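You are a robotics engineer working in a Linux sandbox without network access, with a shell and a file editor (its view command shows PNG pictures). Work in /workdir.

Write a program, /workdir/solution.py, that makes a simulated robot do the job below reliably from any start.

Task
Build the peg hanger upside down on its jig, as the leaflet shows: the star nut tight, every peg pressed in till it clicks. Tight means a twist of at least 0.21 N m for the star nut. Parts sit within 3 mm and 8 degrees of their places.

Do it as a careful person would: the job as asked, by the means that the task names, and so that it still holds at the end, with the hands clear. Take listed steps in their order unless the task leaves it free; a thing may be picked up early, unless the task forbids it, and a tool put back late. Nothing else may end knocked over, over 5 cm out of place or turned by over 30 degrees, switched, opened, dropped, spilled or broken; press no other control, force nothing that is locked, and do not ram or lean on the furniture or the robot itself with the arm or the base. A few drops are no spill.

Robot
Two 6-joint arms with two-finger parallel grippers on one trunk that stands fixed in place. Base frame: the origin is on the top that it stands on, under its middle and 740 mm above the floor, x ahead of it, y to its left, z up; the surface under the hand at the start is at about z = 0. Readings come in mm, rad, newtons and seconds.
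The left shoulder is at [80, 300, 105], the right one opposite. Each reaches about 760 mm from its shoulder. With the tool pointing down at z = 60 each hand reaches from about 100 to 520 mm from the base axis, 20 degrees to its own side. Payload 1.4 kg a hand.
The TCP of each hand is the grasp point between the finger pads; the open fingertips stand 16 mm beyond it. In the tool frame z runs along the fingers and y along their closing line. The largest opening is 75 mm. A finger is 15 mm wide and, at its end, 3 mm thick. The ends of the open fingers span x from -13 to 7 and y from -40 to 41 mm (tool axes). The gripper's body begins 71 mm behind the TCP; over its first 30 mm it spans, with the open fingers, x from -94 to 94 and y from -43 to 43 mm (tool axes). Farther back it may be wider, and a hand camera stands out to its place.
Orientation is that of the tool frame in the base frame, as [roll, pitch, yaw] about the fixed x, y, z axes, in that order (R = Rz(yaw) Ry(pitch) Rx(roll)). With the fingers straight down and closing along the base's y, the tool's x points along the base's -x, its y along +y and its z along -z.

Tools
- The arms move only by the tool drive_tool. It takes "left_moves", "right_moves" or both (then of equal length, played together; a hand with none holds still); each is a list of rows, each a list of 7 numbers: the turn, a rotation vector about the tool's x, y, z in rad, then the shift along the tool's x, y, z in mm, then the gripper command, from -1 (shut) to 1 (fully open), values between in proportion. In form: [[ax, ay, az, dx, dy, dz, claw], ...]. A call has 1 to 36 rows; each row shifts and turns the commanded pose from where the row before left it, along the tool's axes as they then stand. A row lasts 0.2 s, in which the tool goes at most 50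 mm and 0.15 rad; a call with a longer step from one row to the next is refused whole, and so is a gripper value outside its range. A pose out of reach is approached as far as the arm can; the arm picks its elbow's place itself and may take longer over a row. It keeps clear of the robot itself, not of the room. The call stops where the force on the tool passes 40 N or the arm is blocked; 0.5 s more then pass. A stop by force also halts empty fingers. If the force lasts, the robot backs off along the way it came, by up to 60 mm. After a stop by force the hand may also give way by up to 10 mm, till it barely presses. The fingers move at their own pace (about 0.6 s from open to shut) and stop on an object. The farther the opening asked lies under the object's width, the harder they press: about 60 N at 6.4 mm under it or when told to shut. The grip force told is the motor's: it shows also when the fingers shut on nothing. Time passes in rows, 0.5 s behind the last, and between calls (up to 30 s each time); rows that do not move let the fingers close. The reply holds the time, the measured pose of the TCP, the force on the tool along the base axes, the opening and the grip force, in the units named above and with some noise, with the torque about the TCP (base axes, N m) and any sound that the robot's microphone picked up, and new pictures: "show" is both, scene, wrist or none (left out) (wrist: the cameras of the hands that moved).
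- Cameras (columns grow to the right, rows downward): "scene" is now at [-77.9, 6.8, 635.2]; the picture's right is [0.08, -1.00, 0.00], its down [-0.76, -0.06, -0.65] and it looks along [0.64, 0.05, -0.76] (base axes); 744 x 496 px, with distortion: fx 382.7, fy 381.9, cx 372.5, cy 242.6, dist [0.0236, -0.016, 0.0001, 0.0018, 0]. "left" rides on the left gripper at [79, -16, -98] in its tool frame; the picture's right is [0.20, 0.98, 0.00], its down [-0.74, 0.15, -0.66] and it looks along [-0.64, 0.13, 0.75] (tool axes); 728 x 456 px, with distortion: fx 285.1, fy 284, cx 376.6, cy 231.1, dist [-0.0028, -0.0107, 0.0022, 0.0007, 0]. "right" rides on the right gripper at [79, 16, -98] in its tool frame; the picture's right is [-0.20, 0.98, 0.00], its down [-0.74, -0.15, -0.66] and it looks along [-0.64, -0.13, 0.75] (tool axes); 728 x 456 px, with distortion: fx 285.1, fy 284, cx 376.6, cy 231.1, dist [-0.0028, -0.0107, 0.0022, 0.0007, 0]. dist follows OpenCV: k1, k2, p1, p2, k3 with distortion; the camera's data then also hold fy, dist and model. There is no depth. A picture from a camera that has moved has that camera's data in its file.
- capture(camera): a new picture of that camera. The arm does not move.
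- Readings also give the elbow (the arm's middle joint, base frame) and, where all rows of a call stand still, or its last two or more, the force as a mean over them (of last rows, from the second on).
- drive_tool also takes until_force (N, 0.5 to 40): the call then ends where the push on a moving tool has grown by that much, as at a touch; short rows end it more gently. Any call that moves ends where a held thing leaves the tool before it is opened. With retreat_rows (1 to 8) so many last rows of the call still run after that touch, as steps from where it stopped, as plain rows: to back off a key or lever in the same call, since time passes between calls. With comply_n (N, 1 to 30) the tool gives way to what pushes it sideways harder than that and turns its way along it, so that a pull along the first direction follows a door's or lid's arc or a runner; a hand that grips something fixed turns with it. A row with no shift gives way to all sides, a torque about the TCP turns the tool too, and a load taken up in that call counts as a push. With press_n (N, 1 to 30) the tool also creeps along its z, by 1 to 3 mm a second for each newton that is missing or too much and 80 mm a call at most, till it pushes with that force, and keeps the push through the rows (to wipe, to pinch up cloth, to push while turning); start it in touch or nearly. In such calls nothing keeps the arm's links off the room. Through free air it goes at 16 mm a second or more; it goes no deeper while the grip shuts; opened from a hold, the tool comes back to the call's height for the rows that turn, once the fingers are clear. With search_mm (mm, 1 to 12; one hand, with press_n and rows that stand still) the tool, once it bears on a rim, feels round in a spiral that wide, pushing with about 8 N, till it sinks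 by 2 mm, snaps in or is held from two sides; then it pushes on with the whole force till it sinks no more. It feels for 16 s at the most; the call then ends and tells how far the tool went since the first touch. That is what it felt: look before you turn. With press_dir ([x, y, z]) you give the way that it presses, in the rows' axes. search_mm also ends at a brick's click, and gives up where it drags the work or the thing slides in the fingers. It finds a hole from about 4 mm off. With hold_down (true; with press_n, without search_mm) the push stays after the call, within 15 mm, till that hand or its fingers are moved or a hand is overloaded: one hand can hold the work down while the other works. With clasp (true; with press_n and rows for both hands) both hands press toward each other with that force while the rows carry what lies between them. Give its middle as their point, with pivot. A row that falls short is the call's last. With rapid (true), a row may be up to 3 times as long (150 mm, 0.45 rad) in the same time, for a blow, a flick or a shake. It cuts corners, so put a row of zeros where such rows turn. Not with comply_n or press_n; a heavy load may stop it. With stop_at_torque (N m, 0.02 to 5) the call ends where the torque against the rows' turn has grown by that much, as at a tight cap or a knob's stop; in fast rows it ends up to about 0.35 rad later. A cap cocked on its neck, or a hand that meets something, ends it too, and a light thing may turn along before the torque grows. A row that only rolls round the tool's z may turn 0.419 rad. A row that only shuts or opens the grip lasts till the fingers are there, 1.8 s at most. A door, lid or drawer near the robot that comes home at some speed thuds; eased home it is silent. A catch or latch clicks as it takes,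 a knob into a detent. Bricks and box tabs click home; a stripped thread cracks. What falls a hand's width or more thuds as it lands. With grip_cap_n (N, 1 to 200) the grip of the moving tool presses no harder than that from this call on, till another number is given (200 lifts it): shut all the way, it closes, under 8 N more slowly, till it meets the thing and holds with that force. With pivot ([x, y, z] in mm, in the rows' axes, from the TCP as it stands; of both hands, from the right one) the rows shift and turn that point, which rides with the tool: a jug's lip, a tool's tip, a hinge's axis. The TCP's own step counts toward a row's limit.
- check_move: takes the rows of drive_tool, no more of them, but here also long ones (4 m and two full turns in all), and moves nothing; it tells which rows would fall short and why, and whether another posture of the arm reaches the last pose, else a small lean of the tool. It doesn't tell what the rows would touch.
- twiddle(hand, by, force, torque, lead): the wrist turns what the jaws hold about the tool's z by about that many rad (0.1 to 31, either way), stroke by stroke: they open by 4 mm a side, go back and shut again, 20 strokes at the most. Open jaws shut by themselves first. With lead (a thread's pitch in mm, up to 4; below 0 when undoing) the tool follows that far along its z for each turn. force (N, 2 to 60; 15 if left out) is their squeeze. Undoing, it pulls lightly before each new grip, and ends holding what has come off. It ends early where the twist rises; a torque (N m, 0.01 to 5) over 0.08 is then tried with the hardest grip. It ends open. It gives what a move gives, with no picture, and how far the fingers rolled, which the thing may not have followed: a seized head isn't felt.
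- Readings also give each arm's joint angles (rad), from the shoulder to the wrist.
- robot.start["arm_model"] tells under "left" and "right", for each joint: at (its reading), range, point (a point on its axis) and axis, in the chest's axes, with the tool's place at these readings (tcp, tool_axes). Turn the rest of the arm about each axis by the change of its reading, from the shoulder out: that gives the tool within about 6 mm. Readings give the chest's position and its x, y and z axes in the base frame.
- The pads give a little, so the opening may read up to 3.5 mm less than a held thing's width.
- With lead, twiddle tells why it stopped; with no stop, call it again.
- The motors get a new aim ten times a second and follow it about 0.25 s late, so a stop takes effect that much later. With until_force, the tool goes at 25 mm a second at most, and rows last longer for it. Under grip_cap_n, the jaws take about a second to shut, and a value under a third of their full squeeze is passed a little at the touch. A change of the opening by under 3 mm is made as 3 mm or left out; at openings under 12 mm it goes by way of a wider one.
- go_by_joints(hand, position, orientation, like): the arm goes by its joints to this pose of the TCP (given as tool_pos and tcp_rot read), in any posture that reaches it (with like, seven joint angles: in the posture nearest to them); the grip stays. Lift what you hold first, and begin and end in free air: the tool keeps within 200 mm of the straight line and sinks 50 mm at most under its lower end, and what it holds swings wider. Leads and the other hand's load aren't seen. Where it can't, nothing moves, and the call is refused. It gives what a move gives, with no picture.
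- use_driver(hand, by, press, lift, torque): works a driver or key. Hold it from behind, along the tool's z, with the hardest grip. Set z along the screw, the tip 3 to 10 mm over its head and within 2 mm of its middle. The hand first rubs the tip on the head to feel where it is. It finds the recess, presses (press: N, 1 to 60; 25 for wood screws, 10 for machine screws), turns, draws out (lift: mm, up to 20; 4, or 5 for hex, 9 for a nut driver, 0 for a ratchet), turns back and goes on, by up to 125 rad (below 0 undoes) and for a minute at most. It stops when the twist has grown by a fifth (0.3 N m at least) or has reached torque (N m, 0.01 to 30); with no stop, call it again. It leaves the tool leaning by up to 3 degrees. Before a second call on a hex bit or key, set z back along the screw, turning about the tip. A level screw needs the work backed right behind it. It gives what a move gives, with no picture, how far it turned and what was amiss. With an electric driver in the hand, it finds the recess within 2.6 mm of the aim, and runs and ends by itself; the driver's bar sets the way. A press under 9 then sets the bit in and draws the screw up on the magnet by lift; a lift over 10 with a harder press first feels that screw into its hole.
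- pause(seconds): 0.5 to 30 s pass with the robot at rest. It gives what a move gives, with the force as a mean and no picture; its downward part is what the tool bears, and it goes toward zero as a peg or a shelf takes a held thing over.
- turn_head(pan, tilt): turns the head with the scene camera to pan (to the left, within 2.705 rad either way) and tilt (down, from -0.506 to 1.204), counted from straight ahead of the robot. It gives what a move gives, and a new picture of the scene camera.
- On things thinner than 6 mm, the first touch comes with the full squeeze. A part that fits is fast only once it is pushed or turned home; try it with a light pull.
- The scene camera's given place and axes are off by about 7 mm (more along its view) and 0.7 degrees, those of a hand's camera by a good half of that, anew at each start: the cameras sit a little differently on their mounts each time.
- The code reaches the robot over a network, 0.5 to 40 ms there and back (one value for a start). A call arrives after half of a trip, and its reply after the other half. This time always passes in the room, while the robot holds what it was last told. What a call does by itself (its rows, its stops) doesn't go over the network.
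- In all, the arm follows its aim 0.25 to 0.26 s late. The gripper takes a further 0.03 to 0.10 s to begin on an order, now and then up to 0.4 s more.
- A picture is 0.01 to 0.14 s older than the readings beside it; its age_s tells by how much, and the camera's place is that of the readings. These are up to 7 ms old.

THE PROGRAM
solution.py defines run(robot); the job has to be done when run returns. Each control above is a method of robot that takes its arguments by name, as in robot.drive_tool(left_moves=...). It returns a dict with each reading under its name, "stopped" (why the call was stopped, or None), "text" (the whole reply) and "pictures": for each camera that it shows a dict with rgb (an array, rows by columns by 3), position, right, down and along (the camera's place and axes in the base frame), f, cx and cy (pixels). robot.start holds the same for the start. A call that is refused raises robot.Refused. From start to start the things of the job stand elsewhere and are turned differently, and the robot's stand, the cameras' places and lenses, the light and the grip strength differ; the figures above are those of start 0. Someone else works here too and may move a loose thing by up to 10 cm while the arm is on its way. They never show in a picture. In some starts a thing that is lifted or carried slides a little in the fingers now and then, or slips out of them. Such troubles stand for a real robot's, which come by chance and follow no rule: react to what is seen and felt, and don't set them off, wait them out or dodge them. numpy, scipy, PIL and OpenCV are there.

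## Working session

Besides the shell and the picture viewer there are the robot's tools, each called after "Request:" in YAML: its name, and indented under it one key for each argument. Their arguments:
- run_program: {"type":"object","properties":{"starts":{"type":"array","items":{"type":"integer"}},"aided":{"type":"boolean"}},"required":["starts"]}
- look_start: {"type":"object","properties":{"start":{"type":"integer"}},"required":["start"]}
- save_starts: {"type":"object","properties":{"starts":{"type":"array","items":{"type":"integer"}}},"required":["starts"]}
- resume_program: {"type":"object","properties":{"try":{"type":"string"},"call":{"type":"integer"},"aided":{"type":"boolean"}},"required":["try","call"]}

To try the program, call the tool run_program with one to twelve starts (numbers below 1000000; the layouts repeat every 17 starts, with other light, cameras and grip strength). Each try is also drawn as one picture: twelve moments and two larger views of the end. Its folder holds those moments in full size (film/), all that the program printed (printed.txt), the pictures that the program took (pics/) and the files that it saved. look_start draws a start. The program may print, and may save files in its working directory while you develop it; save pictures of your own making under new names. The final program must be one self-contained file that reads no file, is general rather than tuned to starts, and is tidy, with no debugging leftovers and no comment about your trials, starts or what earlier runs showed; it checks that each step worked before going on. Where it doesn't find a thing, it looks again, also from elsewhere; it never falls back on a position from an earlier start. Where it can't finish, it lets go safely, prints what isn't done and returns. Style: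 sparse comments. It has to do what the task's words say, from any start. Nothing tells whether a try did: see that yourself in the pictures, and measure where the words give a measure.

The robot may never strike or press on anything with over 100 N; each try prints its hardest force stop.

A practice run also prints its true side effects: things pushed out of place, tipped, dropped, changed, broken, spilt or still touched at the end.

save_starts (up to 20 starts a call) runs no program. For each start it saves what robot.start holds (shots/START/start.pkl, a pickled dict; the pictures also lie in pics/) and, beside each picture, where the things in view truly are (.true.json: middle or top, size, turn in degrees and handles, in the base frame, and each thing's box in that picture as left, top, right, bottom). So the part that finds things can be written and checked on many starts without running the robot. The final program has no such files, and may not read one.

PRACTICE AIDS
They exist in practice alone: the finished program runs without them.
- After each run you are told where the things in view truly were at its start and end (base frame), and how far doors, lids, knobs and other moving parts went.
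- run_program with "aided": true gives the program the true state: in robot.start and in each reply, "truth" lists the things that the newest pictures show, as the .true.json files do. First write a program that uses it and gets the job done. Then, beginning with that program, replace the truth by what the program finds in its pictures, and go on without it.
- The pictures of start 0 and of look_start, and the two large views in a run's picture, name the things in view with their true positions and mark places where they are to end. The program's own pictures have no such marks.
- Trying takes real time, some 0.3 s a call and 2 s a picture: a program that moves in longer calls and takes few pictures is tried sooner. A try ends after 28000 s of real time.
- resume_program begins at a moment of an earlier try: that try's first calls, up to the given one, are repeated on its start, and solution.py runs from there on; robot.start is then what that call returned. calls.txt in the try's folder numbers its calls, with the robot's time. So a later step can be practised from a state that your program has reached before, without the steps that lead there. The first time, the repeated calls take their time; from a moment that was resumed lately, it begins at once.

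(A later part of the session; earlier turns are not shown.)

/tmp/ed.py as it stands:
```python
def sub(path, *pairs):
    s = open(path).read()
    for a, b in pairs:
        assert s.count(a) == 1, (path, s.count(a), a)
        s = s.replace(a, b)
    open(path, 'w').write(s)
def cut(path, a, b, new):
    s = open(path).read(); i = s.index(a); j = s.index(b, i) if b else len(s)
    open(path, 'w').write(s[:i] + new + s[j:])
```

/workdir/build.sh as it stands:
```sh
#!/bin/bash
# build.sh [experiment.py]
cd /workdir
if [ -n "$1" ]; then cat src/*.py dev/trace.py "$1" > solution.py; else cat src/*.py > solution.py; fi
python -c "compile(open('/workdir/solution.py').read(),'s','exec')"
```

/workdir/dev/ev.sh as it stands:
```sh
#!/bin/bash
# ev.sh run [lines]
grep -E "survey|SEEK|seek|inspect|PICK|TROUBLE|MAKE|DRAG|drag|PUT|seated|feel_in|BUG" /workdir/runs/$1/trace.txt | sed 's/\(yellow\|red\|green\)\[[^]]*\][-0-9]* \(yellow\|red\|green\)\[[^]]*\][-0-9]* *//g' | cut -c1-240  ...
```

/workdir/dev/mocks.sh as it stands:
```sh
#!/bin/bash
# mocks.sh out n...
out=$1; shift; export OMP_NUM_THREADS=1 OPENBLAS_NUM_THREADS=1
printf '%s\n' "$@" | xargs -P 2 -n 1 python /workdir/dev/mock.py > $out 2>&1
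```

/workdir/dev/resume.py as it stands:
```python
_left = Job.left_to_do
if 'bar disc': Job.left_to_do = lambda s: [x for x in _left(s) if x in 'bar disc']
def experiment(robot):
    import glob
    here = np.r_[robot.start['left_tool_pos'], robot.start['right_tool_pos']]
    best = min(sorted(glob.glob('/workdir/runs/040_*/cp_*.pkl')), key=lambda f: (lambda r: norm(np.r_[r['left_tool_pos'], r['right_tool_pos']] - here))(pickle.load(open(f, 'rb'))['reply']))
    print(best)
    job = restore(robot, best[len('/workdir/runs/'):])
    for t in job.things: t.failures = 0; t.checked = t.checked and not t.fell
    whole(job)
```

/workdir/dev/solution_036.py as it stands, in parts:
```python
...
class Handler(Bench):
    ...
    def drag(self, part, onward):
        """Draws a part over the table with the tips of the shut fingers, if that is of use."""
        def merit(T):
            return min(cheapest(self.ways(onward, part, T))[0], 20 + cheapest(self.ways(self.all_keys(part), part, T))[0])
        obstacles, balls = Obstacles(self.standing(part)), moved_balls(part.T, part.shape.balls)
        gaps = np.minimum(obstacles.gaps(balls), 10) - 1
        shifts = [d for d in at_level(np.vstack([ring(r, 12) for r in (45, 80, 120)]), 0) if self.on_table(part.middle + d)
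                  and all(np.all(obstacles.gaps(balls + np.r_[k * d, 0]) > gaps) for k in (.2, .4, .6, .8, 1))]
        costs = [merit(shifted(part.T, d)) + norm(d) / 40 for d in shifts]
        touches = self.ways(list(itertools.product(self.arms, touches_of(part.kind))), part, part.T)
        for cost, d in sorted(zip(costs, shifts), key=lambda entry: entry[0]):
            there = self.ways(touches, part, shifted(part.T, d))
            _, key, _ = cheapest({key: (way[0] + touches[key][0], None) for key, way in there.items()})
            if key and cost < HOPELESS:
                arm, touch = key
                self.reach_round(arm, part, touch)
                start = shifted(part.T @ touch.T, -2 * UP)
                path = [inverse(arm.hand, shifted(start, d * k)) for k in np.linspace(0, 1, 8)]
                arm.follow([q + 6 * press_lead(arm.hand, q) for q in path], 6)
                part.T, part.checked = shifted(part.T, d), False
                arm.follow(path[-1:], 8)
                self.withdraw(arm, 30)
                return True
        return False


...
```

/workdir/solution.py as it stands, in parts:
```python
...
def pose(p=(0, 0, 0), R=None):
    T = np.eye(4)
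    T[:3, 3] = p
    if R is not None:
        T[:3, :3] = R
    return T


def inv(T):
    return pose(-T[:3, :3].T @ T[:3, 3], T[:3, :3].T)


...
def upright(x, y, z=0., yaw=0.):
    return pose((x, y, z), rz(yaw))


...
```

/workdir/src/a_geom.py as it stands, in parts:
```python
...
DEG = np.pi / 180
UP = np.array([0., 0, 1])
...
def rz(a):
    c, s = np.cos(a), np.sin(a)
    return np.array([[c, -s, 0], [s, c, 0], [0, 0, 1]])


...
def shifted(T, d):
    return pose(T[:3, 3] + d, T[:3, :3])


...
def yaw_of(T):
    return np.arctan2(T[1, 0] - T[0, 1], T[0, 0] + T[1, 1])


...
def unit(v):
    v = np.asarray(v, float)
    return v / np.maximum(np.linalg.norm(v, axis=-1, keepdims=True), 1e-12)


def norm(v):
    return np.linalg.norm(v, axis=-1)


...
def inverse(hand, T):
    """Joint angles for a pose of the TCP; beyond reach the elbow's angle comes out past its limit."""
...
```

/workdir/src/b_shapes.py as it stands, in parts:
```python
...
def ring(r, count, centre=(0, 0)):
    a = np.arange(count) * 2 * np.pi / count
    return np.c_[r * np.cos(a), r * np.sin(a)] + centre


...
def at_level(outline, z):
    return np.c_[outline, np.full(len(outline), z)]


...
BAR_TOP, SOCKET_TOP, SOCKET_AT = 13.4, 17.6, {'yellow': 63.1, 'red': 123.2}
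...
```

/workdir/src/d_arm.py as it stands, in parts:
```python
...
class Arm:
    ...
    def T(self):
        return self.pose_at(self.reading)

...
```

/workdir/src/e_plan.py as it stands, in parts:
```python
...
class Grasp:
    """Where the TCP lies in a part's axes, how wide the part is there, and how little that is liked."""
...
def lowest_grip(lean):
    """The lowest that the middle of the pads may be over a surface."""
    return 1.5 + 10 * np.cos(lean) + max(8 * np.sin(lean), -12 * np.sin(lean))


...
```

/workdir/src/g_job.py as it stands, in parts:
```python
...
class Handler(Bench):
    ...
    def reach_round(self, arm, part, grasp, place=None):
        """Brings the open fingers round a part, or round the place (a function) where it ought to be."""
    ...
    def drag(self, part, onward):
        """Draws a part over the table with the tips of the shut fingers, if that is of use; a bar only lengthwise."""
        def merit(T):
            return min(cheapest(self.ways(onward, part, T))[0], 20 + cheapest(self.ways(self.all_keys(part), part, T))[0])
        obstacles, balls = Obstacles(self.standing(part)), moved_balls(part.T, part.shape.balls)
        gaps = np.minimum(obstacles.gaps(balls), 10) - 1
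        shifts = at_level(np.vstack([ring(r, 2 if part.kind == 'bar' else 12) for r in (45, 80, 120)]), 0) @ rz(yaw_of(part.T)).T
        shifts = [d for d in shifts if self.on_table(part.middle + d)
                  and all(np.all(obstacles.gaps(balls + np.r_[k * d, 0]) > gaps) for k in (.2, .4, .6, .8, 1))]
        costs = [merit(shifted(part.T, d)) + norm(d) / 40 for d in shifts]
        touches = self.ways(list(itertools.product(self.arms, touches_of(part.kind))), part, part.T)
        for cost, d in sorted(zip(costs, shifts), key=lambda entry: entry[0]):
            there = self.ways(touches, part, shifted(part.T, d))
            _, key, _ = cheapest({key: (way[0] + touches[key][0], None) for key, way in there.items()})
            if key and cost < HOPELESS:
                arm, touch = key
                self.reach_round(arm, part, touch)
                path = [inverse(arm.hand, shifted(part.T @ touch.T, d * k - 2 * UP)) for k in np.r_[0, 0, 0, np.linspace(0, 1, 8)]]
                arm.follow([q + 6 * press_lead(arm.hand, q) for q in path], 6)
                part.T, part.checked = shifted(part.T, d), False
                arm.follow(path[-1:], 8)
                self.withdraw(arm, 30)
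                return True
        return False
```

View /workdir/runs/046_start224/film.png

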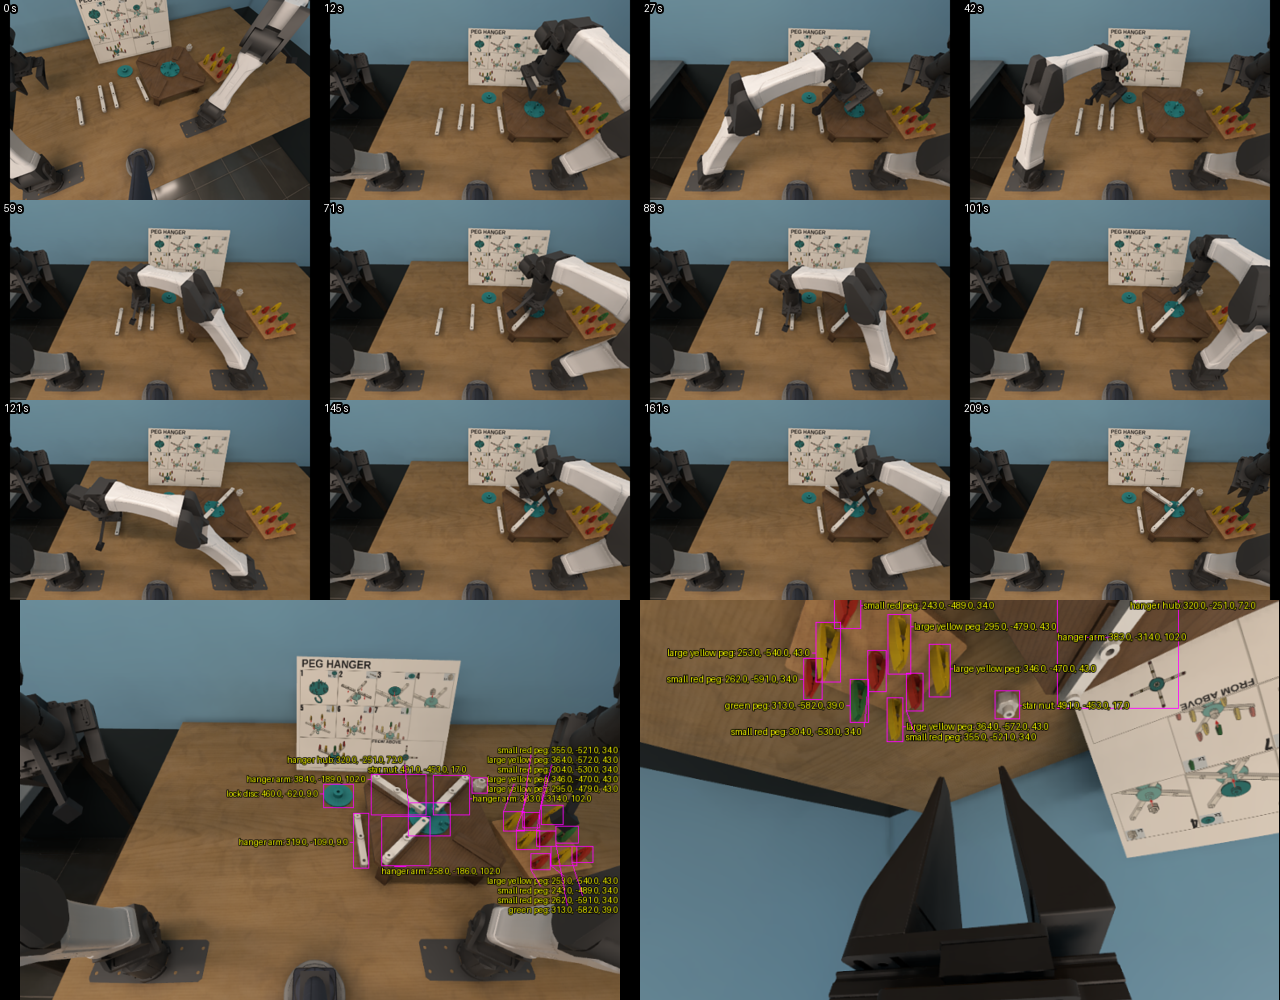

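```bash
cd /workdir && dev/ev.sh 046_start224 30; cat src/e_plan.py; for r in runs/*_start{3,20,37,54,71,88,105,122}; do [ -f $r/trace.txt ] && { echo == $r; grep -E "PICK.*bar|DRAG|PUT" $r/trace.txt | cut -c1-120| head -7; }; done | tail -50
```

```text
[3] survey hub[323, -238, 0]45 jig[323, -238, 0]45 leaflet[557, -142, 0]-2 stand[304, -515, 0]12 green[315, -566, 15]12 bar[399, 91, 0]178 bar[260, -99, 0]2 bar[275, 39, 0]-1 bar[249, 193, 0]1 disc[463, -49, 0]-2 nut[494, -438, 0]19
[27]    . inspect True bar[393, 82, 0]178
[27] PICK right bar[393, 82, 0]178 lean 15 w 16 at [38.5 -0.0 18.8] heading 180 real 53
[59]    feel_in left -0.0
[63]    seated bar [-0.5  0.4 -0.1 -0.1 -0.0  0.1]
[63] PICK right bar[273, 26, 0]0 lean 10 w 16 at [34.0  0.0 18.5] heading 0 real 95
[96]    feel_in left 0.4
[100]    seated bar [ 0.2 -0.0  0.0  0.2 -0.1  0.2]
[100] PICK right bar[233, 180, 0]1 lean 35 w 16 at [31.7  0.0 18.6] heading 0 real 139
[164]    feel_in left 0.6
[168]    seated bar [-0.5 -0.4  0.2 -0.1  0.1 -1.4]
[168] MAKE_WAY bar[263, -117, 0]4 
[168] DRAG bar[263, -117, 0]4 
[168] drag ends False bar[263, -117, 0]4
[168] TROUBLE no hand can get at the hanger arm
[168] MAKE_WAY bar[263, -117, 0]4 
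[168] DRAG bar[263, -117, 0]4 
[168] drag ends False bar[263, -117, 0]4
[168] TROUBLE no hand can get at the hanger arm
[168] MAKE_WAY bar[263, -117, 0]4 
[168] DRAG bar[263, -117, 0]4 
[168] drag ends False bar[263, -117, 0]4
[168] TROUBLE no hand can get at the hanger arm
[168] MAKE_WAY bar[263, -117, 0]4 
[168] DRAG bar[263, -117, 0]4 
[168] drag ends False bar[263, -117, 0]4
[168] TROUBLE no hand can get at the hanger arm
[168] MAKE_WAY bar[263, -117, 0]4 
[168] DRAG bar[263, -117, 0]4 
[168] drag ends False bar[263, -117, 0]4


# ---------------------------------------------------------------- planning

class Thing:
    """Something on the table. Its state is fixed, loose, lost, held or placed; level is the height at which it rests."""

    def __init__(self, kind, T, state='loose'):
        self.kind, self.shape, self.T, self.state = kind, SHAPES[kind], T, state
        self.checked = self.fell = False
        self.level, self.base = T[2, 3], None
        self.tries, self.sought, self.failures = [], [], 0

    @property
    def middle(self):
        return apply(self.T, self.shape.middle)

    @property
    def resting(self):
        return self.T if self.fell or self.level is None else upright(*self.T[:2, 3], self.level, yaw_of(self.T))

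    @property
    def in_stand(self):
        return self.kind in PEG_HEIGHT and self.state in ('loose', 'lost') and not self.fell

    def dislike(self, arm, grasp):
        """A cost that grows with each earlier try to take the thing in much the same way."""
        return 5 * sum(hand == arm.hand and np.sum(R * grasp.T[:3, :3]) > 2.9 for hand, R in self.tries) ** 2


class Grasp:
    """Where the TCP lies in a part's axes, how wide the part is there, and how little that is liked."""

    def __init__(self, point, heading, lean, width, cost=0., spare=17., roll=0.):
        R = pointing(heading, lean) @ rz(roll)
        self.T, self.width, self.lean = pose(point - R @ [-1, 0, 6], R), width, lean
        self.opening, self.cost = width + spare, cost


def lowest_grip(lean):
    """The lowest that the middle of the pads may be over a surface."""
    return 1.5 + 10 * np.cos(lean) + max(8 * np.sin(lean), -12 * np.sin(lean))


def grasps_of(kind):
    leans = np.r_[-30, -20, -10, 0:51:5] * DEG
    if kind == 'bar':
        return [Grasp((x, 0, lowest_grip(lean)), heading, lean, 16, cost + abs(lean - .1) * 3 + heading * .2)
                for x, cost in ((36, 0), (48, .3), (80, 1.5)) for heading in (0, np.pi) for lean in leans[1:]]
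    if kind in ('disc', 'nut'):
        floor, width = (4.6, 26) if kind == 'disc' else (0, 33)
        return [Grasp((0, 0, floor + lowest_grip(lean)), heading, lean, width, abs(lean - .2) * 3)
                for heading in np.arange(12) * 30 * DEG for lean in leans]
    height = PEG_HEIGHT[kind]
    deep = [((0, 0, z * height), lean, cost, 17) for lean in leans for z, cost in ((.4, 0), (.56, .5))]
    shallow = [((-4, 0, z * height), lean * DEG, 3, 12) for lean, z in ((0, .66), (35, .45), (45, .45), (50, .45))]
    return [Grasp(rz(heading) @ point, heading, lean, width, cost + more + abs(lean - .3) * 3, spare)
            for heading, width, more in zip(np.arange(4) * np.pi / 2, (16, PEG_WIDTH[kind]) * 2, (.5, 0) * 2)
            for point, lean, cost, spare in deep + shallow]


def odd_bar_grasp(x, heading, lean, side, roll):
    """Leaning to a side lets the hand reach farther; the roll is for a bar that lies on its side or back. All in degrees."""
    grasp = Grasp((x, 0, lowest_grip(lean * DEG) - BAR_TOP / 2), heading * DEG, lean * DEG, BAR_TOP if roll % 180 else 16, 2 + abs(side) / 3, 13)
    grasp.T = pose(UP * BAR_TOP / 2, rx(roll * DEG)) @ pose(UP * (3 if roll else abs(side) / 6), rx(side * DEG)) @ grasp.T
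    return grasp


def odd_grasps_of(kind):
    """Grasps that are only good for moving a part to a better place or posture."""
    if kind == 'bar':
        far = itertools.product((0, 15, 40, 100), (0, 180), range(-30, 51, 15), (0, 12, -12, 24, -24), [0])
        fallen = itertools.product((5, 35, 93), (0, 180), range(-30, 51, 15), [0], (90, 180, 270))
        return [odd_bar_grasp(*choice) for choice in (*far, *fallen)]
    if kind == 'nut':
        return [Grasp((0, 0, 11), k * np.pi / 6, lean * DEG, 33) for k in range(12) for lean in (70, 90, 110, 135, 160)]
    return [Grasp(rz(k * np.pi / 2) @ (-4, 0, .45 * PEG_HEIGHT[kind]), k * np.pi / 2, lean * DEG, PEG_WIDTH[kind] if k % 2 else 16, 0, 14)
            for k in range(4) for lean in (65, 80, 100, 115, 130) if kind in PEG_HEIGHT]


def touches_of(kind):
    """Poses of the shut fingers with their tips just over the top of a part."""
    points = dict(bar=[(x, 0, BAR_TOP) for x in (15, 40, 90, 105)], disc=at_level(ring(31, 12), 4.6), nut=[(0, 0, NUT_TOP)])
    postures = [(lean, 0) for lean in (-20, -10, 5, 20, 35, 45)] + list(itertools.product((25, 55), (90, -90)))
    tips, touches = at_level(oblong(-6, 6, -3, 3), 7.5), []
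    for point, heading, (lean, roll) in itertools.product(points.get(kind, ()), np.arange(12) * np.pi / 6, np.radians(postures)):
        corners = tips @ (pointing(heading, lean) @ rz(roll)).T
        lowest = corners[np.argsort(corners[:, 2])[:2]].mean(0)
        touches.append(Grasp(point + UP * 2 - lowest, heading, lean, 0, abs(lean) + abs(roll), 0, roll))
    return touches


COUNT = dict(bar=4, disc=1, nut=1, yellow=4, red=4, green=1)
GRASPS = {kind: grasps_of(kind) for kind in COUNT}
ENTRY = dict(bar=PLATE_Z + PIN_HEIGHT - BAR_SEAT, disc=STUD_Z - DISC_SEAT, nut=STUD_Z - NUT_SEAT,
             **{colour: STEM for colour in PEG_HEIGHT})
HOPELESS = 1000.


def clear_above(kind):
    """How far a hand rises to be clear of a part that it has let go."""
    return 22 + PEG_HEIGHT.get(kind, 20) * .7


def approach(arm, goal, grasp, kind, rise, obstacles):
    """The cost of coming down onto a TCP pose, the last rise mm without turning, and the gaps on that way."""
    path = [inverse(arm.hand, shifted(goal, UP * z)) for z in (0, rise / 2, rise)]
    room = min(arm.room(q, grasp.opening) for q in path)
    if room < .03 or kind in PEG_HEIGHT and rise > STEM + 5 and arm.room(path[0] + 34 * press_lead(arm.hand, path[0]), 16) < .03:
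        return None
    over = arm.lifted(path[-1], goal[2, 3] + max(rise, clear_above(kind)))
    if over is None:
        return None
    both = np.vstack([hand_balls(arm.hand, grasp.opening), hand_balls(arm.hand, grasp.width)[:2 * len(FINGER_BALLS)]])
    # The fingertips are meant to come close to what the part lies on.
    both[:, 3] += np.where(both[:, 2] > 10, -3, np.where(both[:, 2] < -80, 4, 0))
    balls = np.vstack([arm_balls(arm.hand, q, both) for q in (*path, (path[-1] + over) / 2, over)])
    reach = norm(goal[:2, 3] - BASE[arm.hand][:2])
    cost = (.15 / room) ** 2 + 100 * (room < .06) + (reach / 450) ** 2 + 2 * max(abs(path[0][5]) - 1.2, 0) + abs(path[0][4])
    return cost, obstacles.gaps(balls)


def crowding(gap):
    return HOPELESS if gap < 1.5 else 8 / gap


class Options:
    """The ways in which each of some (arm, grasp) pairs can get at each of some places of a kind of part.
    A place is a list of poses that are as good as each other."""

    def __init__(self, keys, kind, places, rise, others):
        stand_ins = [Thing(kind, choices[0]) for choices in places]
        obstacles, self.ways = Obstacles(others + stand_ins), [[] for _ in places]
        for (arm, grasp), (i, choices) in itertools.product(keys, enumerate(places)):
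            for T in choices:
                way = approach(arm, T @ grasp.T, grasp, kind, rise, obstacles)
                if way:
                    cost, gaps = way
                    fixed = min(gaps[-1], *gaps[:len(others)])
                    if crowding(fixed) < HOPELESS:
                        self.ways[i].append(((arm, grasp), T, cost, fixed, gaps[len(others):-1]))

    def costs(self, i=0, present=()):
        """The cost and pose for each (arm, grasp) at place i, when the places in present are taken by parts."""
        found = {}
        for key, T, cost, fixed, gaps in self.ways[i]:
            cost += crowding(min([fixed] + [gaps[k] for k in present if k != i]))
            if cost < found.get(key, (HOPELESS,))[0]:
                found[key] = cost, T
        return found


def cheapest(ways):
    """The cost, (arm, grasp) and pose of the best of some ways."""
    return min([(cost + key[1].cost, key, T) for key, (cost, T) in ways.items()], key=lambda way: way[0], default=(HOPELESS, None, None))


def pick_rise(kind):
    return STEM + 4 if kind in PEG_HEIGHT else 6


def plan_step(arms, parts, seats, others):
    """The first move of the cheapest order that brings the parts to the seats: (part, seat's number, arm, grasp).
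    Arm and grasp are None if no single grasp will do."""
    kind = parts[0].kind
    keys = list(itertools.product(arms, GRASPS[kind]))
    picks = Options(keys, kind, [[part.T] for part in parts], pick_rise(kind), others)
    places = Options(keys, kind, seats, ENTRY[kind] + 9, others)

    @functools.cache
    def best(loose, free):
        if not loose:
            return 0, None
        moves, taken = [], set(range(len(seats))) - free
        for (i, pick), (j, place) in itertools.product([(i, picks.costs(i, loose)) for i in loose],
                                                       [(j, places.costs(j, taken)) for j in free]):
            direct = [(pick[key][0] + place[key][0] + key[1].cost + parts[i].dislike(*key), key)
                      for key in pick if key in place]
            detour = 40 + sum(min([cost for cost, _ in side.values()], default=200 + 50 * len(loose)) for side in (pick, place))
            cost, key = min(direct + [(detour + len(loose) * (.01 + 100 * parts[i].failures), (None, None))], key=lambda move: move[0])
            moves.append((cost + best(loose - {i}, free - {j})[0], (parts[i], j, *key)))
        return min(moves, key=lambda move: move[0])
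    return best(frozenset(range(len(parts))), frozenset(range(len(seats))))


def path_margin(arm, path, obstacles, on_tool):
    """The least gap along a path of joint angles, less what is wanted there: more, the farther from its ends."""
    samples = [a + (b - a) * k for a, b in zip(path, path[1:])
               for k in np.linspace(0, 1, int(np.abs(b - a).max() / 0.035) + 2)]
    rooms = [arm.room(q) for q in samples]
    if min(rooms) < min(.055, rooms[0], rooms[-1]) - .01:
        return -HOPELESS, 0
    balls = [arm_balls(arm.hand, q, on_tool) for q in samples]
    gaps = np.array([obstacles.gaps(b).min() for b in balls])
    run = np.r_[0, np.cumsum([norm(b[0, :3] - a[0, :3]) for a, b in zip(balls, balls[1:])])]
    wanted = np.minimum(24, np.minimum(gaps[0] + .15 * run, gaps[-1] + .15 * (run[-1] - run)) - 2)
    return np.min(gaps - wanted), gaps[len(gaps) // 8:-len(gaps) // 8].min(initial=99)


def paths(arm, start, goal):
    """Paths of joint angles that rise, cross over and come down: the plain ones first."""
    top, dice = max(forward(arm.hand, q)[2, 3] for q in (start, goal)), np.random.default_rng(0)
    for inward, z in [(0, 0)] + list(itertools.product((0, 70, 150), top + np.array([0, 30, 60, 100, 150, 210]))):
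        yield [start, arm.lifted(start, z, inward), arm.lifted(goal, z, inward), goal]
    for _ in range(120):
        z, aside = top + dice.uniform(0, 150), dice.normal(0, .2, (2, 6)) * [1, .5, .5, .5, 1, 2] * dice.uniform(0, 1, (2, 1))
        yield [start, arm.lifted(start + aside[0], z), arm.lifted(goal + aside[1], z), goal]


def route(arm, goal, obstacles):
    """A path of joint angles to the goal, over the things on the table, and the step in which to follow it."""
    on_tool, tried = arm.on_tool(), []
    for path in paths(arm, arm.q, goal):
        if all(q is not None for q in path):
            margin, least = path_margin(arm, path, obstacles, on_tool)
            if margin >= 0:
                return path[1:], 38.
            tried.append((margin, least, path[1:]))
    _, least, path = max(tried, key=lambda entry: entry[0], default=(0, 0, None))
    if least < 3:
        raise Trouble(f'no free way for the {arm.hand} arm')
    return path, 12.


def viewpoint(arm, target, obstacles, distance, swing=0., gap=25.):
    """Joint angles from which the hand's camera sees the target from about that far, as steeply as it can."""
    radial = np.arctan2(*(target - BASE[arm.hand])[1::-1])
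    sight = np.array([-np.sin(19 * DEG), .1 * SIDE[arm.hand], np.cos(19 * DEG)])
    options = itertools.product(np.arange(0, 61, 4), (0, 20, -20, 40, -40, 65, -65), (0, 25, 50, 90, 140, 200))
    for lean, turn, extra in sorted(options, key=lambda o: o[0] + .6 * abs(o[1]) + .35 * o[2]):
        R = pointing(radial + swing + turn * DEG, lean * DEG)
        q = inverse(arm.hand, pose(target - R @ (arm.camera_seat[:3, 3] + sight * (distance + extra)), R))
        if arm.room(q, arm.WIDEST) > 0.06 and obstacles.gaps(arm_balls(arm.hand, q, arm.on_tool())).min() > gap:
            return lean + .35 * extra + norm(target - BASE[arm.hand]) / 30, q
    return HOPELESS, None
== runs/022_start3
[21] PICK right bar[395, 83, 0]179 lean 10 w 16 at [38.0 -0.0 18.5] heading 180 real 24
[51] PICK right bar[271, 26, 0]0 lean 10 w 16 at [34.0  0.0 18.5] heading 0 real 48
[84] PICK right bar[241, 181, 0]1 lean 30 w 16 at [32.1  0.0 18.9] heading 0 real 74
[139] DRAG bar[259, -112, 0]4 
[156] PICK right bar[260, -75, 0]5 lean 5 w 16 at [78.5  0.0 18.0] heading 0 real 134
[1534] PUT DOWN [ 331.6 -582.8   18.4] 20 1
[1678] PUT DOWN [ 328.7 -587.1   18.5] 20 1
== runs/023_start20
[21] PICK right bar[395, 81, 0]179 lean 10 w 16 at [38.0 -0.0 18.5] heading 180 real 31
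[53] PICK right bar[272, 26, 0]0 lean 10 w 16 at [34.0  0.0 18.5] heading 0 real 66
[87] PICK right bar[241, 181, 0]2 lean 30 w 16 at [32.1  0.0 18.9] heading 0 real 98
[118] DRAG bar[262, -116, 0]4 
[135] PICK right bar[222, -44, 0]4 lean -20 w 16 at [49.1  0.0 21.0] heading 0 real 162
== runs/024_start37
== runs/027_start54
[33] PICK right bar[394, 80, 0]179 lean 10 w 16 at [38.0 -0.0 18.5] heading 180 real 46
[65] PICK right bar[271, 26, 0]0 lean 10 w 16 at [34.0  0.0 18.5] heading 0 real 80
[95] PICK right bar[241, 181, 0]2 lean 30 w 16 at [32.1  0.0 18.9] heading 0 real 108
[126] DRAG bar[260, -113, 0]4 
[143] PICK right bar[221, -47, 0]4 lean -20 w 16 at [49.1  0.0 21.0] heading 0 real 177
== runs/028_start71
[27] PICK right bar[395, 82, 0]179 lean 10 w 16 at [38.0 -0.0 18.5] heading 180 real 41
[59] PICK right bar[273, 25, 0]-0 lean 10 w 16 at [34.0  0.0 18.5] heading 0 real 78
[89] PICK right bar[243, 180, 0]1 lean 30 w 16 at [32.1  0.0 18.9] heading 0 real 107
[131] DRAG bar[261, -114, 0]3 
[148] PICK right bar[258, -73, 0]5 lean 5 w 16 at [78.5  0.0 18.0] heading 0 real 177
[177] PICK right bar[200, 4, 3]7 lean -20 w 16 at [37.1  0.0 21.0] heading 0 real 224
== runs/032_start105
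[27] PICK right bar[395, 81, 0]179 lean 15 w 16 at [38.5 -0.0 18.8] heading 180 real 40
[61] PICK right bar[273, 25, 0]0 lean 10 w 16 at [34.0  0.0 18.5] heading 0 real 68
[93] PICK right bar[243, 180, 0]1 lean 35 w 16 at [31.7  0.0 18.6] heading 0 real 97
[125] DRAG bar[261, -114, 0]4 
[143] PICK right bar[223, -46, 0]4 lean -10 w 16 at [80.1  0.0 19.5] heading 0 real 150
== runs/035_start122
[33] PICK right bar[394, 79, 0]179 lean 15 w 16 at [38.5 -0.0 18.8] heading 180 real 38
[66] PICK right bar[272, 25, 0]0 lean 10 w 16 at [34.0  0.0 18.5] heading 0 real 64
[98] PICK right bar[242, 180, 0]1 lean 35 w 16 at [31.7  0.0 18.6] heading 0 real 90
[139] DRAG bar[261, -114, 0]4 
[156] PICK right bar[223, -49, 0]5 lean -10 w 16 at [80.1  0.0 19.5] heading 0 real 143
```

```bash
cd /workdir && cat > /tmp/p.py <<'E'
import sys; sys.path.insert(0,'/tmp')
from ed import *
sub('src/g_job.py',
('''with the tips of the shut fingers, if that is of use; a bar only lengthwise."""''',
 '''with the tips of the shut fingers, if that is of use.
        A bar may tip when drawn sideways: that is the last choice, and is done by its trailing side."""'''),
('''        shifts = at_level(np.vstack([ring(r, 2 if part.kind == 'bar' else 12) for r in (45, 80, 120)]), 0) @ rz(yaw_of(part.T)).T
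''','''        across = part.T[:3, 1] * (part.kind == 'bar')
        shifts = at_level(np.vstack([ring(r, 12) for r in (45, 80, 120)]), 0) @ rz(yaw_of(part.T)).T
'''),
('''+ norm(d) / 40 for d in shifts]''','''+ norm(d) / 40 + 200 * abs(unit(d) @ across) for d in shifts]'''),
('''                arm, touch = key
                self.reach_round(arm, part, touch)
                path = [inverse(arm.hand, shifted(part.T @ touch.T, d * k - 2 * UP)) for k in np.r_[0, 0, 0, np.linspace(0, 1, 8)]]
''','''                (arm, touch), behind = key, -3 * across * (unit(d) @ across)
                self.reach_round(arm, part, touch, lambda: shifted(part.T, behind))
                start = shifted(part.T @ touch.T, behind - 2 * UP)
                path = [inverse(arm.hand, shifted(start, d * k)) for k in np.r_[0, 0, 0, np.linspace(0, 1, 8)]]
'''))
sub('src/e_plan.py',
('''    grasp = Grasp((x, 0, lowest_grip(lean * DEG) - BAR_TOP / 2), heading * DEG, lean * DEG, BAR_TOP if roll % 180 else 16, 2 + abs(side) / 3, 13)
''','''    width = BAR_TOP if roll % 180 else 16
    grasp = Grasp((x, 0, lowest_grip(lean * DEG) - BAR_TOP / 2), heading * DEG, lean * DEG, width, 2 + abs(side) / 3, 13)
'''))
E
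python /tmp/p.py && ./build.sh && timeout 575 dev/mocks.sh /tmp/out 3 1 2 4 5 6 7 9 10 11 12 13 14 15 16; cut -c1-230 /tmp/out; cat dev/resume.sh
```

```text
1 0 ok [320.  50.]  bL15 bL15 bL10 bL15 dL20 nR20 [L25 120] yR20 yR25 yR20 yL35 rR20 rR30 rL25 rR15 gR25 askew 0.01 calls 551 rows 2311 looks 117 cpu 30
3 0 ok [ 320. -250.]  bR10 bR15 bR35 DRAGTrue[-120.   -4.] bR0 dR15 nR15 [R10 120] yR20 yR20 yR20 yR20 rR15 rR20 rR20 rR20 gR25 askew 0.02 calls 552 rows 2251 looks 120 cpu 40
2 0 ok [320. 150.]  bL15 bL5 bL10 bL10 dL15 nR35 [L15 120] yL15 yL20 yL20 yR30 rL15 rL20 rL20 rR30 gL25 askew 0.01 calls 553 rows 2357 looks 118 cpu 32
4 0 ok [320.  50.]  bL10 bL15 bL10 bL15 dL20 nR25 [L25 120] yL35 yR20 yR35 yR15 rL20 rR5 rR20 rL35 gR25 askew 0.02 calls 549 rows 2354 looks 117 cpu 31
6 0 ok [320.  50.]  bL5 bL10 bL10 bL15 dL20 nR25 [L25 120] yR30 yR20 yR35 yR15 rL30 rR30 rR15 rR20 gR30 askew -0.01 calls 549 rows 2291 looks 117 cpu 30
5 0 ok [320. -50.]  bR15 bL15 bL30 bL5 PUT[112. -45.   0.]t0 bR10 dL25 nR15 [R25 120] yR15 yR20 yR15 yR25 rR15 rR30 rR20 rR20 gR25 askew 0.01 calls 567 rows 2372 looks 122 cpu 52
7 0 ok [320. -50.]  bR15 bL35 bL15 bL30 dL25 nR15 [R25 120] yR20 yR25 yR15 yR20 rR20 rR30 rR15 rR20 gR25 askew -0.01 calls 549 rows 2255 looks 118 cpu 30
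9 0 ok [320. 150.]  bL10 bL15 bL10 bL5 dL15 nL20 [L15 120] yL20 yL20 yL15 yR30 rL15 rL20 rL20 rR30 gL25 askew -0.02 calls 551 rows 2314 looks 117 cpu 32
10 0 ok [320.  50.]  bL15 bL15 bL10 bL10 dL20 nR25 [L25 120] yR25 yR20 yR35 yR15 rR15 rR30 rR20 rR-20 PUT[ 215. -204.   15.]t0 rL25 gR25 askew -0.00 calls 584 rows 2357 looks 125 cpu 36
11 0 ok [320.  50.]  bL30 bL10 bL5 bL15 dL20 nR25 [L25 120] yL40 yR20 yR25 yR15 rL30 rR20 rR15 rL50 PUT[ 303. -271.   15.]t0 rR25 gR25 askew 0.01 calls 588 rows 2472 looks 126 cpu 37
12 0 ok [320. -50.]  bL30 bL15 bL45 bR15 dL25 nR20 [R25 120] yR15 yR20 yR25 yR20 rR30 rR15 rR20 rR20 gR25 askew 0.01 calls 548 rows 2296 looks 117 cpu 35
13 0 ok [320.  50.]  bL15 bL15 bL10 bL15 dL20 nR25 [L25 120] yR20 yR25 yR35 yR20 rR15 rR30 rL45 rR20 gR30 askew -0.02 calls 548 rows 2327 looks 117 cpu 35
14 0 ok [320.  50.]  bL15 bL15 bL10 bL15 dL20 nR30 [L25 120] yL15 yR20 yL20 yR35 rL35 rL20 rR20 rR15 gR25 askew -0.00 calls 549 rows 2280 looks 116 cpu 37
15 0 ok [332.  92.]  bL15 bL45 bL15 DRAGTrue[ 35. -28.] DRAGTrue[ 93. -76.] bL10 dL45 nR30 [L20 120] yL20 yL15 yR50 yR20 rR20 rL15 rL25 rL15 gL25 askew -0.01 calls 571 rows 2459 looks 122 cpu 56
16 0 ok [402. 163.]  bL-20 bL15 bL45 bL45 PUT[ 180. -141.    0.]t0 bL15 PUT[215. 274.   0.]t0 bL-10 DRAGTrue[-59.  54.] dL45 nL25 [L25 120] yL15 yL20 yR50 yL20 rL20 rL25 rL30 rL20 gL25 askew 0.01 calls 598 rows 2491 looks 132 cpu 
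#!/bin/bash
# resume.sh 'glob of checkpoints' 'kinds'
cat > /workdir/dev/resume.py <<EOF
_left = Job.left_to_do
if '$2': Job.left_to_do = lambda s: [x for x in _left(s) if x in '$2']
def experiment(robot):
    import glob
    here = np.r_[robot.start['left_tool_pos'], robot.start['right_tool_pos']]
    best = min(sorted(glob.glob('/workdir/runs/$1')), key=lambda f: (lambda r: norm(np.r_[r['left_tool_pos'], r['right_tool_pos']] - here))(pickle.load(open(f, 'rb'))['reply']))
    print(best)
    job = restore(robot, best[len('/workdir/runs/'):])
    for t in job.things: t.failures = 0; t.checked = t.checked and not t.fell
    whole(job)
EOF
/workdir/build.sh dev/resume.py
```

```bash
cd /workdir && cat dev/mock.py; dev/resume.sh '046_start224/cp_*.pkl' 'bar disc'; ls runs/046_start224/cp_* | tail -4
```

```text
exec(open('/workdir/dev/lay.py').read())
import io,contextlib,collections
class Mock:
    class Refused(Exception): pass
    def __init__(s,n):
        s.start=shot(n if n<17 else 0); s.r={k:v for k,v in s.start.items()}; s.T={h:read_pose(s.r,h) for h in HANDS}; s.width=0; s.n=0; s.rows=0; s.looks=0
    def reply(s):
        s.n+=1; s.r=dict(s.r,text='',stopped=None)
        for h in HANDS: s.r[h+'_tool_pos']=s.T[h][:3,3].tolist(); s.r[h+'_tcp_rot']=Rotation.from_matrix(s.T[h][:3,:3]).as_euler('xyz').tolist()
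        return s.r
    def drive_tool(s,**k):
        for h in HANDS:
            for row in k.get(h+'_moves',()):
                assert norm(np.array(row[3:6]))<=50 and norm(np.array(row[:3]))<=.15,row
                T=nudged(s.T[h],np.r_[row[3:6],row[:3]]); s.rows+=1; q=inverse(h,T)
                if joint_room(q)<0 or fold_gap(h,q,s.r[h+'_finger_gap'])<3: return dict(s.reply(),text=f'out of reach row {k[h+"_moves"].index(row)}')
                s.T[h]=T
                s.r[h+'_finger_gap']=s.width if row[6]<=-1 and 'grip_cap_n' in k else s.r[h+'_finger_gap'] if row[6]<=-1 else (row[6]+1)/2*75
        return s.reply()
    def pause(s,**k): return s.reply()
    def go_by_joints(s,**k): return s.reply()
class FB:
    support=1; seen=100
    def found(s,*a): return True
VERB=os.environ.get('V')
class MJ(Job):
    def get_ready(s):
        s.H,s.things=layout(s.s) if s.s<17 else random_layout(s.s); s.calibration.x[[3,27]]=-2.3*DEG
        if s.jit:
            rng=np.random.default_rng(s.jit); M=upright(*rng.normal(0,6,2),0,rng.normal(0,1)*DEG)
            for t in s.things: t.T=M@t.T
            for k in (0,24): s.calibration.x[k:k+6]+=rng.normal(0,1,6)*np.array([.6,.6,.6,1.5,1.5,1.5])*DEG
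        s.all('stand')[0].state='loose'; s.holes=[(STEM_RADIUS[t.kind],(inv(s.all('stand')[0].T)@t.T)[:3,3]) for t in s.things if t.kind in PEG_HEIGHT]
        for arm in s.arms: s.park(arm)
        s.ground=[t.middle[:2] for t in s.things]+[b[:2] for b in BASE.values()]
        s.calibrated=list(s.arms); s.all('hub')[0].state='placed'; s.log=[]
    def look(s,arm,hold_slack=None):
        s.link.robot.looks+=1
        for t in s.things:
            if norm((t.T-arm.T)[:2,3])<260: t.checked=True
        return None,{t:FB() for t in s.things}
    def pick(s,arm,part,g):
        s.link.robot.width=g.width-1.5; s.log.append(f'{part.kind[0]}{arm.hand[0].upper()}{g.lean/DEG:.0f}')
        if VERB: print('pick',s.log[-1],part.T[:3,3])
        super().pick(arm,part,g)
    def drag(s,part,onward):
        a=part.T; r=super().drag(part,onward); s.log.append(f'DRAG{r}{(part.T-a)[:2,3].round()}'); return r
    def put_down(s,arm,T): s.log.append(f'PUT{T[:3,3].round()}t{tilt_of(T)/DEG:.0f}'); super().put_down(arm,T)
    def feel_in(s,arm,T):
        s.hover(arm,T); s.dab(arm,T); arm.track(s.tool_for(arm,T,8.5 if arm.held.kind=='nut' else 0)); return s.height(arm,T)
    def find_mouth(s,arm,place):
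        s.hover(arm,shifted(place(),[0,4,0])); s.hover(arm,place()); s.dab(arm,place()); return place()
    def press(s,arm,T,most): arm.track(s.tool_for(arm,T)); return True
    def tighten(s):
        s.link.robot.width=32
        for b in s.all('bar'): b.T=b.T@upright(0,0,0,2*DEG)
        super().tighten()
    def look_over(s):
        s.turn_hanger(2*DEG); s.link.robot.width=10; super().look_over(); s.log.append(f'askew {s.askew()/DEG:.2f}')
_i=Spanner.__init__
def _init(s,job): _i(s,job); job.log.append(f'[{s.arm.hand[0].upper()}{s.lean/DEG:.0f} {(s.first-s.last)/DEG:.0f}]')
Spanner.__init__=_init
Spanner.twist=lambda s,r:1. if s.height<0 else .1
if __name__=='__main__':
  for n in sys.argv[1:]:
    n,jit=map(int,(n+':0').split(':')[:2]); jit=jit or n*(n>16)
    t0=time.time(); r=Mock(n); job=MJ(r); job.s=n; job.jit=jit
    out=io.StringIO()
    with contextlib.redirect_stdout(out): job.build(); job.finish()
    msgs=collections.Counter(l.replace('Trying again: ','')[:46] for l in out.getvalue().splitlines() if 'built' not in l)
    print(n,jit,'FAIL' if job.left_to_do() else 'ok',job.H[:2,3].round(),dict(msgs) or '',' '.join(job.log),'calls',r.n,'rows',r.rows,'looks',r.looks,'cpu',round(time.time()-t0),flush=True)
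runs/046_start224/cp_0100_bar.pkl
runs/046_start224/cp_0116_bar_held.pkl
runs/046_start224/cp_0168_bar.pkl
runs/046_start224/cp_0169_end.pkl
```

Request:
resume_program:
  try: "046_start224"
  call: 168

```text
start 224: the program ran to its end; ended at 320 s after 120 calls; force stops 0; side effects: none; picture: runs/047_start224/film.png
truly, at the start (base frame, mm): hanger arm middle [319.0, -109.0, 9.0], turned 2.0 degrees; hanger arm middle [334.0, 24.0, 9.0], turned -1.0 degrees; hanger arm middle [334.0, 79.0, 9.0], turned 178.0 degrees; hanger arm middle [308.0, 180.0, 9.0], turned 0.0 degrees; lock disc middle [460.0, -62.0, 9.0], turned -110.0 degrees; large yellow peg middle [253.0, -540.0, 43.0], turned -80.0 degrees; small red peg middle [243.0, -489.0, 34.0], turned -80.0 degrees; large yellow peg middle [295.0, -479.0, 43.0], turned -80.0 degrees; small red peg middle [262.0, -591.0, 34.0], turned -80.0 degrees; large yellow peg middle [346.0, -470.0, 43.0], turned -80.0 degrees; small red peg middle [304.0, -530.0, 34.0], turned -80.0 degrees; large yellow peg middle [364.0, -572.0, 43.0], turned -80.0 degrees; small red peg middle [355.0, -521.0, 34.0], turned -80.0 degrees; star nut middle [491.0, -453.0, 17.0], turned -107.0 degrees; green peg middle [313.0, -582.0, 39.0], turned -80.0 degrees; peg stand middle [304.0, -530.0, 8.0], turned -80.0 degrees
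truly, at the end (base frame, mm): hanger arm middle [258.0, -312.0, 102.0], turned -135.0 degrees; hanger arm middle [383.0, -314.0, 102.0], turned -46.0 degrees; hanger arm middle [258.0, -186.0, 102.0], turned 134.0 degrees; hanger arm middle [385.0, -189.0, 102.0], turned 44.0 degrees; lock disc middle [322.0, -251.0, 116.0], turned -117.0 degrees; large yellow peg middle [253.0, -540.0, 43.0], turned -80.0 degrees; small red peg middle [243.0, -489.0, 34.0], turned -80.0 degrees; large yellow peg middle [295.0, -479.0, 43.0], turned -80.0 degrees; small red peg middle [262.0, -591.0, 34.0], turned -80.0 degrees; large yellow peg middle [346.0, -470.0, 43.0], turned -80.0 degrees; small red peg middle [304.0, -530.0, 34.0], turned -80.0 degrees; large yellow peg middle [364.0, -572.0, 43.0], turned -80.0 degrees; small red peg middle [355.0, -521.0, 34.0], turned -80.0 degrees; star nut middle [491.0, -453.0, 17.0], turned -107.0 degrees; green peg middle [313.0, -582.0, 39.0], turned -80.0 degrees; hanger hub middle [321.0, -250.0, 72.0], turned -45.0 degrees
/workdir/runs/046_start224/cp_0168_bar.pkl
The peg hanger is built.
```

```bash
cd /workdir && dev/ev.sh 047_start224 12 && python - <<'E'
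import sys; sys.path.insert(0,'/tmp')
from ed import *
sub('/workdir/dev/mock.py',("            for t in s.things: t.T=M@t.T\n","""            for t in s.things:
                t.T=M@t.T
                if t.kind in ('bar','disc','nut','leaflet'):
                    m=pose(t.middle*[1,1,0]); t.T=m@upright(*rng.normal(0,2.5,2),0,rng.normal(0,2)*DEG)@inv(m)@t.T
"""))
E
cat dev/lay.py | head -70; ./build.sh; cp solution.py /tmp/sol_mock.py; nohup dev/mocks.sh /tmp/out2 $(for j in 1 2 3; do for n in $(seq 0 16); do echo $n:$((j*100+n)); done; done) $(seq 300 339) >/dev/null 2>&1 &
```

```text
[168] MAKE_WAY bar[263, -117, 0]4 
[168] DRAG bar[263, -117, 0]4 
[182] drag ends True bar[152, -59, 0]3
[186]    . inspect True bar[158, -59, 0]3
[186] PICK right bar[158, -59, 0]3 lean -10 w 16 at [80.1  0.0 19.5] heading 0 real 175
[247]    feel_in left -1.2
[251]    seated bar [-0.4 -1.1 -1.2  0.0  0.2 -0.7]
[251] PICK right disc[462, -55, 0]12 lean 15 w 26 at [-2.5  0.0 23.4] heading 0 real 235
[284]    feel_in left 0.2
[287]    seated disc [ 0.5 -0.7  0.3 -0.0 -0.3 -0.1]
exec(open('/workdir/dev/vu.py').read())
HUBS={s:(320,y,45) for s,y in enumerate((50,50,150,-250,50,-50,50,-50,50,150,50,50,-50,50,50))}; HUBS.update({15:(332,92,0),16:(402,163,0)})
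LEAF={0:(234,77,-2),1:(236,-109,-1),2:(227,-86,4),3:(227,102,-2),4:(240,-82,-1),5:(232,45,-8),6:(243,34,4),7:(245,52,0),8:(213,-133,9),9:(228,26,-9),10:(247,-11,0),11:(250,-79,1),12:(253,122,0),13:(240,55,2),14:(256,111,-2),15:(227,-13,-50),16:(242,-98,-42)}
def layout(s):
    x,y,a=HUBS[s]; H=upright(x,y,0,a*DEG); lx,ly,la=LEAF[s]
    things=[Thing('hub',H,'fixed'),Thing('jig',H,'fixed'),Thing('leaflet',upright(x,y,0,la*DEG)@upright(lx,ly),'fixed')]
    for t in truth(s):
        n=t['name']; T=upright(*t['centre'][:2],0,t['yaw']*DEG)
        if n=='hanger arm': things.append(Thing('bar',T@upright(-62,0)))
        elif n=='lock disc': things.append(Thing('disc',T))
        elif n=='star nut': things.append(Thing('nut',T))
        elif n=='peg stand': things.append(Thing('stand',T,'fixed'))
        elif n.endswith('peg'): things.append(Thing(n.split()[-2],shifted(T,UP*15)))
    if not any(t.kind=='stand' for t in things):
        P=[t for t in things if t.kind in PEG_HEIGHT]; things.append(Thing('stand',upright(*np.mean([t.T[:2,3] for t in P],0),0,yaw_of(P[0].T)),'fixed'))
    return H,things
def seats_of(H,kind):
    half=upright(0,0,0,np.pi)
    if kind=='bar': return [[H@Q@upright(PIN_AT,0,PLATE_Z)] for Q in QUARTERS]
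    if kind in SOCKET_AT: return [[H@Q@upright(PIN_AT+SOCKET_AT[kind],0,PLATE_Z+SOCKET_TOP)@x for x in (np.eye(4),half)] for Q in QUARTERS]
    z=PLATE_Z+BAR_TOP+{'disc':0,'nut':DISC_TOP,'green':DISC_TOP+NUT_TOP}[kind]
    return [[H@upright(0,0,z,a*DEG) for a in range(0,360,90 if kind=='green' else 30)]]
class R: pass
def setup(s):
    r=R(); r.start=shot(s); link=Link(r); cal=Calibration(); cal.x[[3,27]]=-2.3*DEG
    return [Arm(link,cal,h) for h in HANDS],*layout(s)
def plot(s,size=420):
    arms,H,things=setup(s); im=np.full((size,size,3),255,np.uint8); sc=size/1300
    P=lambda X:np.c_[size/2-X[:,1]*sc,size-(X[:,0]+150)*sc].astype(np.int32)
    for t in things:
        for T,(a,b,c,r) in t.shape.blocks:
            cv2.polylines(im,[P(apply(t.T@T,at_level(rounded(-a,a,-b,b,min(r,a,b)),c)))],True,dict(yellow=(0,180,220),red=(0,0,255),green=(0,160,0),disc=(160,160,0)).get(t.kind,(0,0,0)))
        if t.kind=='bar': cv2.circle(im,tuple(map(int,P(t.T[None,:3,3])[0])),3,(255,0,0),-1)
    for b in BASE.values():
        for r in (58,600): cv2.circle(im,tuple(map(int,P(b[None])[0])),int(r*sc),(180,180,180))
    cv2.putText(im,str(s),(5,20),0,.7,(0,0,0),2); return im
def random_layout(seed):
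    rng=np.random.default_rng(seed); U=rng.uniform
    stands=[(320,50,0)]*6+[(320,-50,0)]*3+[(320,150,0)]*2+[(320,-150,0),(320,250,0),(320,-250,0),(332,92,-45),(402,163,-45),(332,-92,45),(402,-163,45)]
    x,y,a=stands[rng.integers(len(stands))]; F=upright(x,y,0,a*DEG); H=F@upright(0,0,0,np.pi/4)
    pattern=[(t.kind,inv(layout(0)[1][[t.kind for t in layout(0)[1]].index('stand')].T)@t.T) for t in layout(0)[1] if t.kind in PEG_HEIGHT]
    things=[Thing('hub',H,'fixed'),Thing('jig',H,'fixed'),Thing('leaflet',F@upright(0,0,0,U(-9,9)*DEG)@upright(U(215,256),U(-130,125)),'fixed')]
    def put(kind,x0,x1,y0,y1,yaw,spread):
        for k in range(3000):
            w=k/40; T=F@upright(U(x0-w,x1+w),U(y0-w,y1+w),0,(yaw+U(-spread,spread))*DEG)@upright(-62*(kind=='bar'),0); t=Thing(kind,T)
            balls=np.c_[apply(T,at_level(np.vstack([oblong(-78,78,-78,78),oblong(-78,78,0,0),oblong(0,0,-78,78)]),30)),np.zeros(12)] if kind=='stand' else moved_balls(T,t.shape.balls)
            g=Obstacles(things).gaps(balls+[0,0,5,0]); near=min(norm(balls[:,:2]-b[:2]).min() for b in BASE.values())
            keys=[apply(T@P,[0,0,0]) for _,P in pattern] if kind=='stand' else [t.middle]
            d=np.array([[norm((X-b)[:2]) for b in BASE.values()] for X in keys])
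            if g[:-1].min()>8 and near>55 and d.min()>(93 if kind=='stand' else 150) and d.min(1).max()<660 and balls[:,0].min()>45: things.append(t); return t
        raise RuntimeError('no room')
    s=put('stand',-110,5,-350,-205,-90,37); things+=[Thing(k,s.T@P) for k,P in pattern]
    put('nut',85,212,-326,-141,0,180); put('disc',134,247,179,295,0,180)
    for k,yk in enumerate((180,262,335,415)): put('bar',-113,107,yk-30,yk+30,180*(k==2),30)
    return H,things
```

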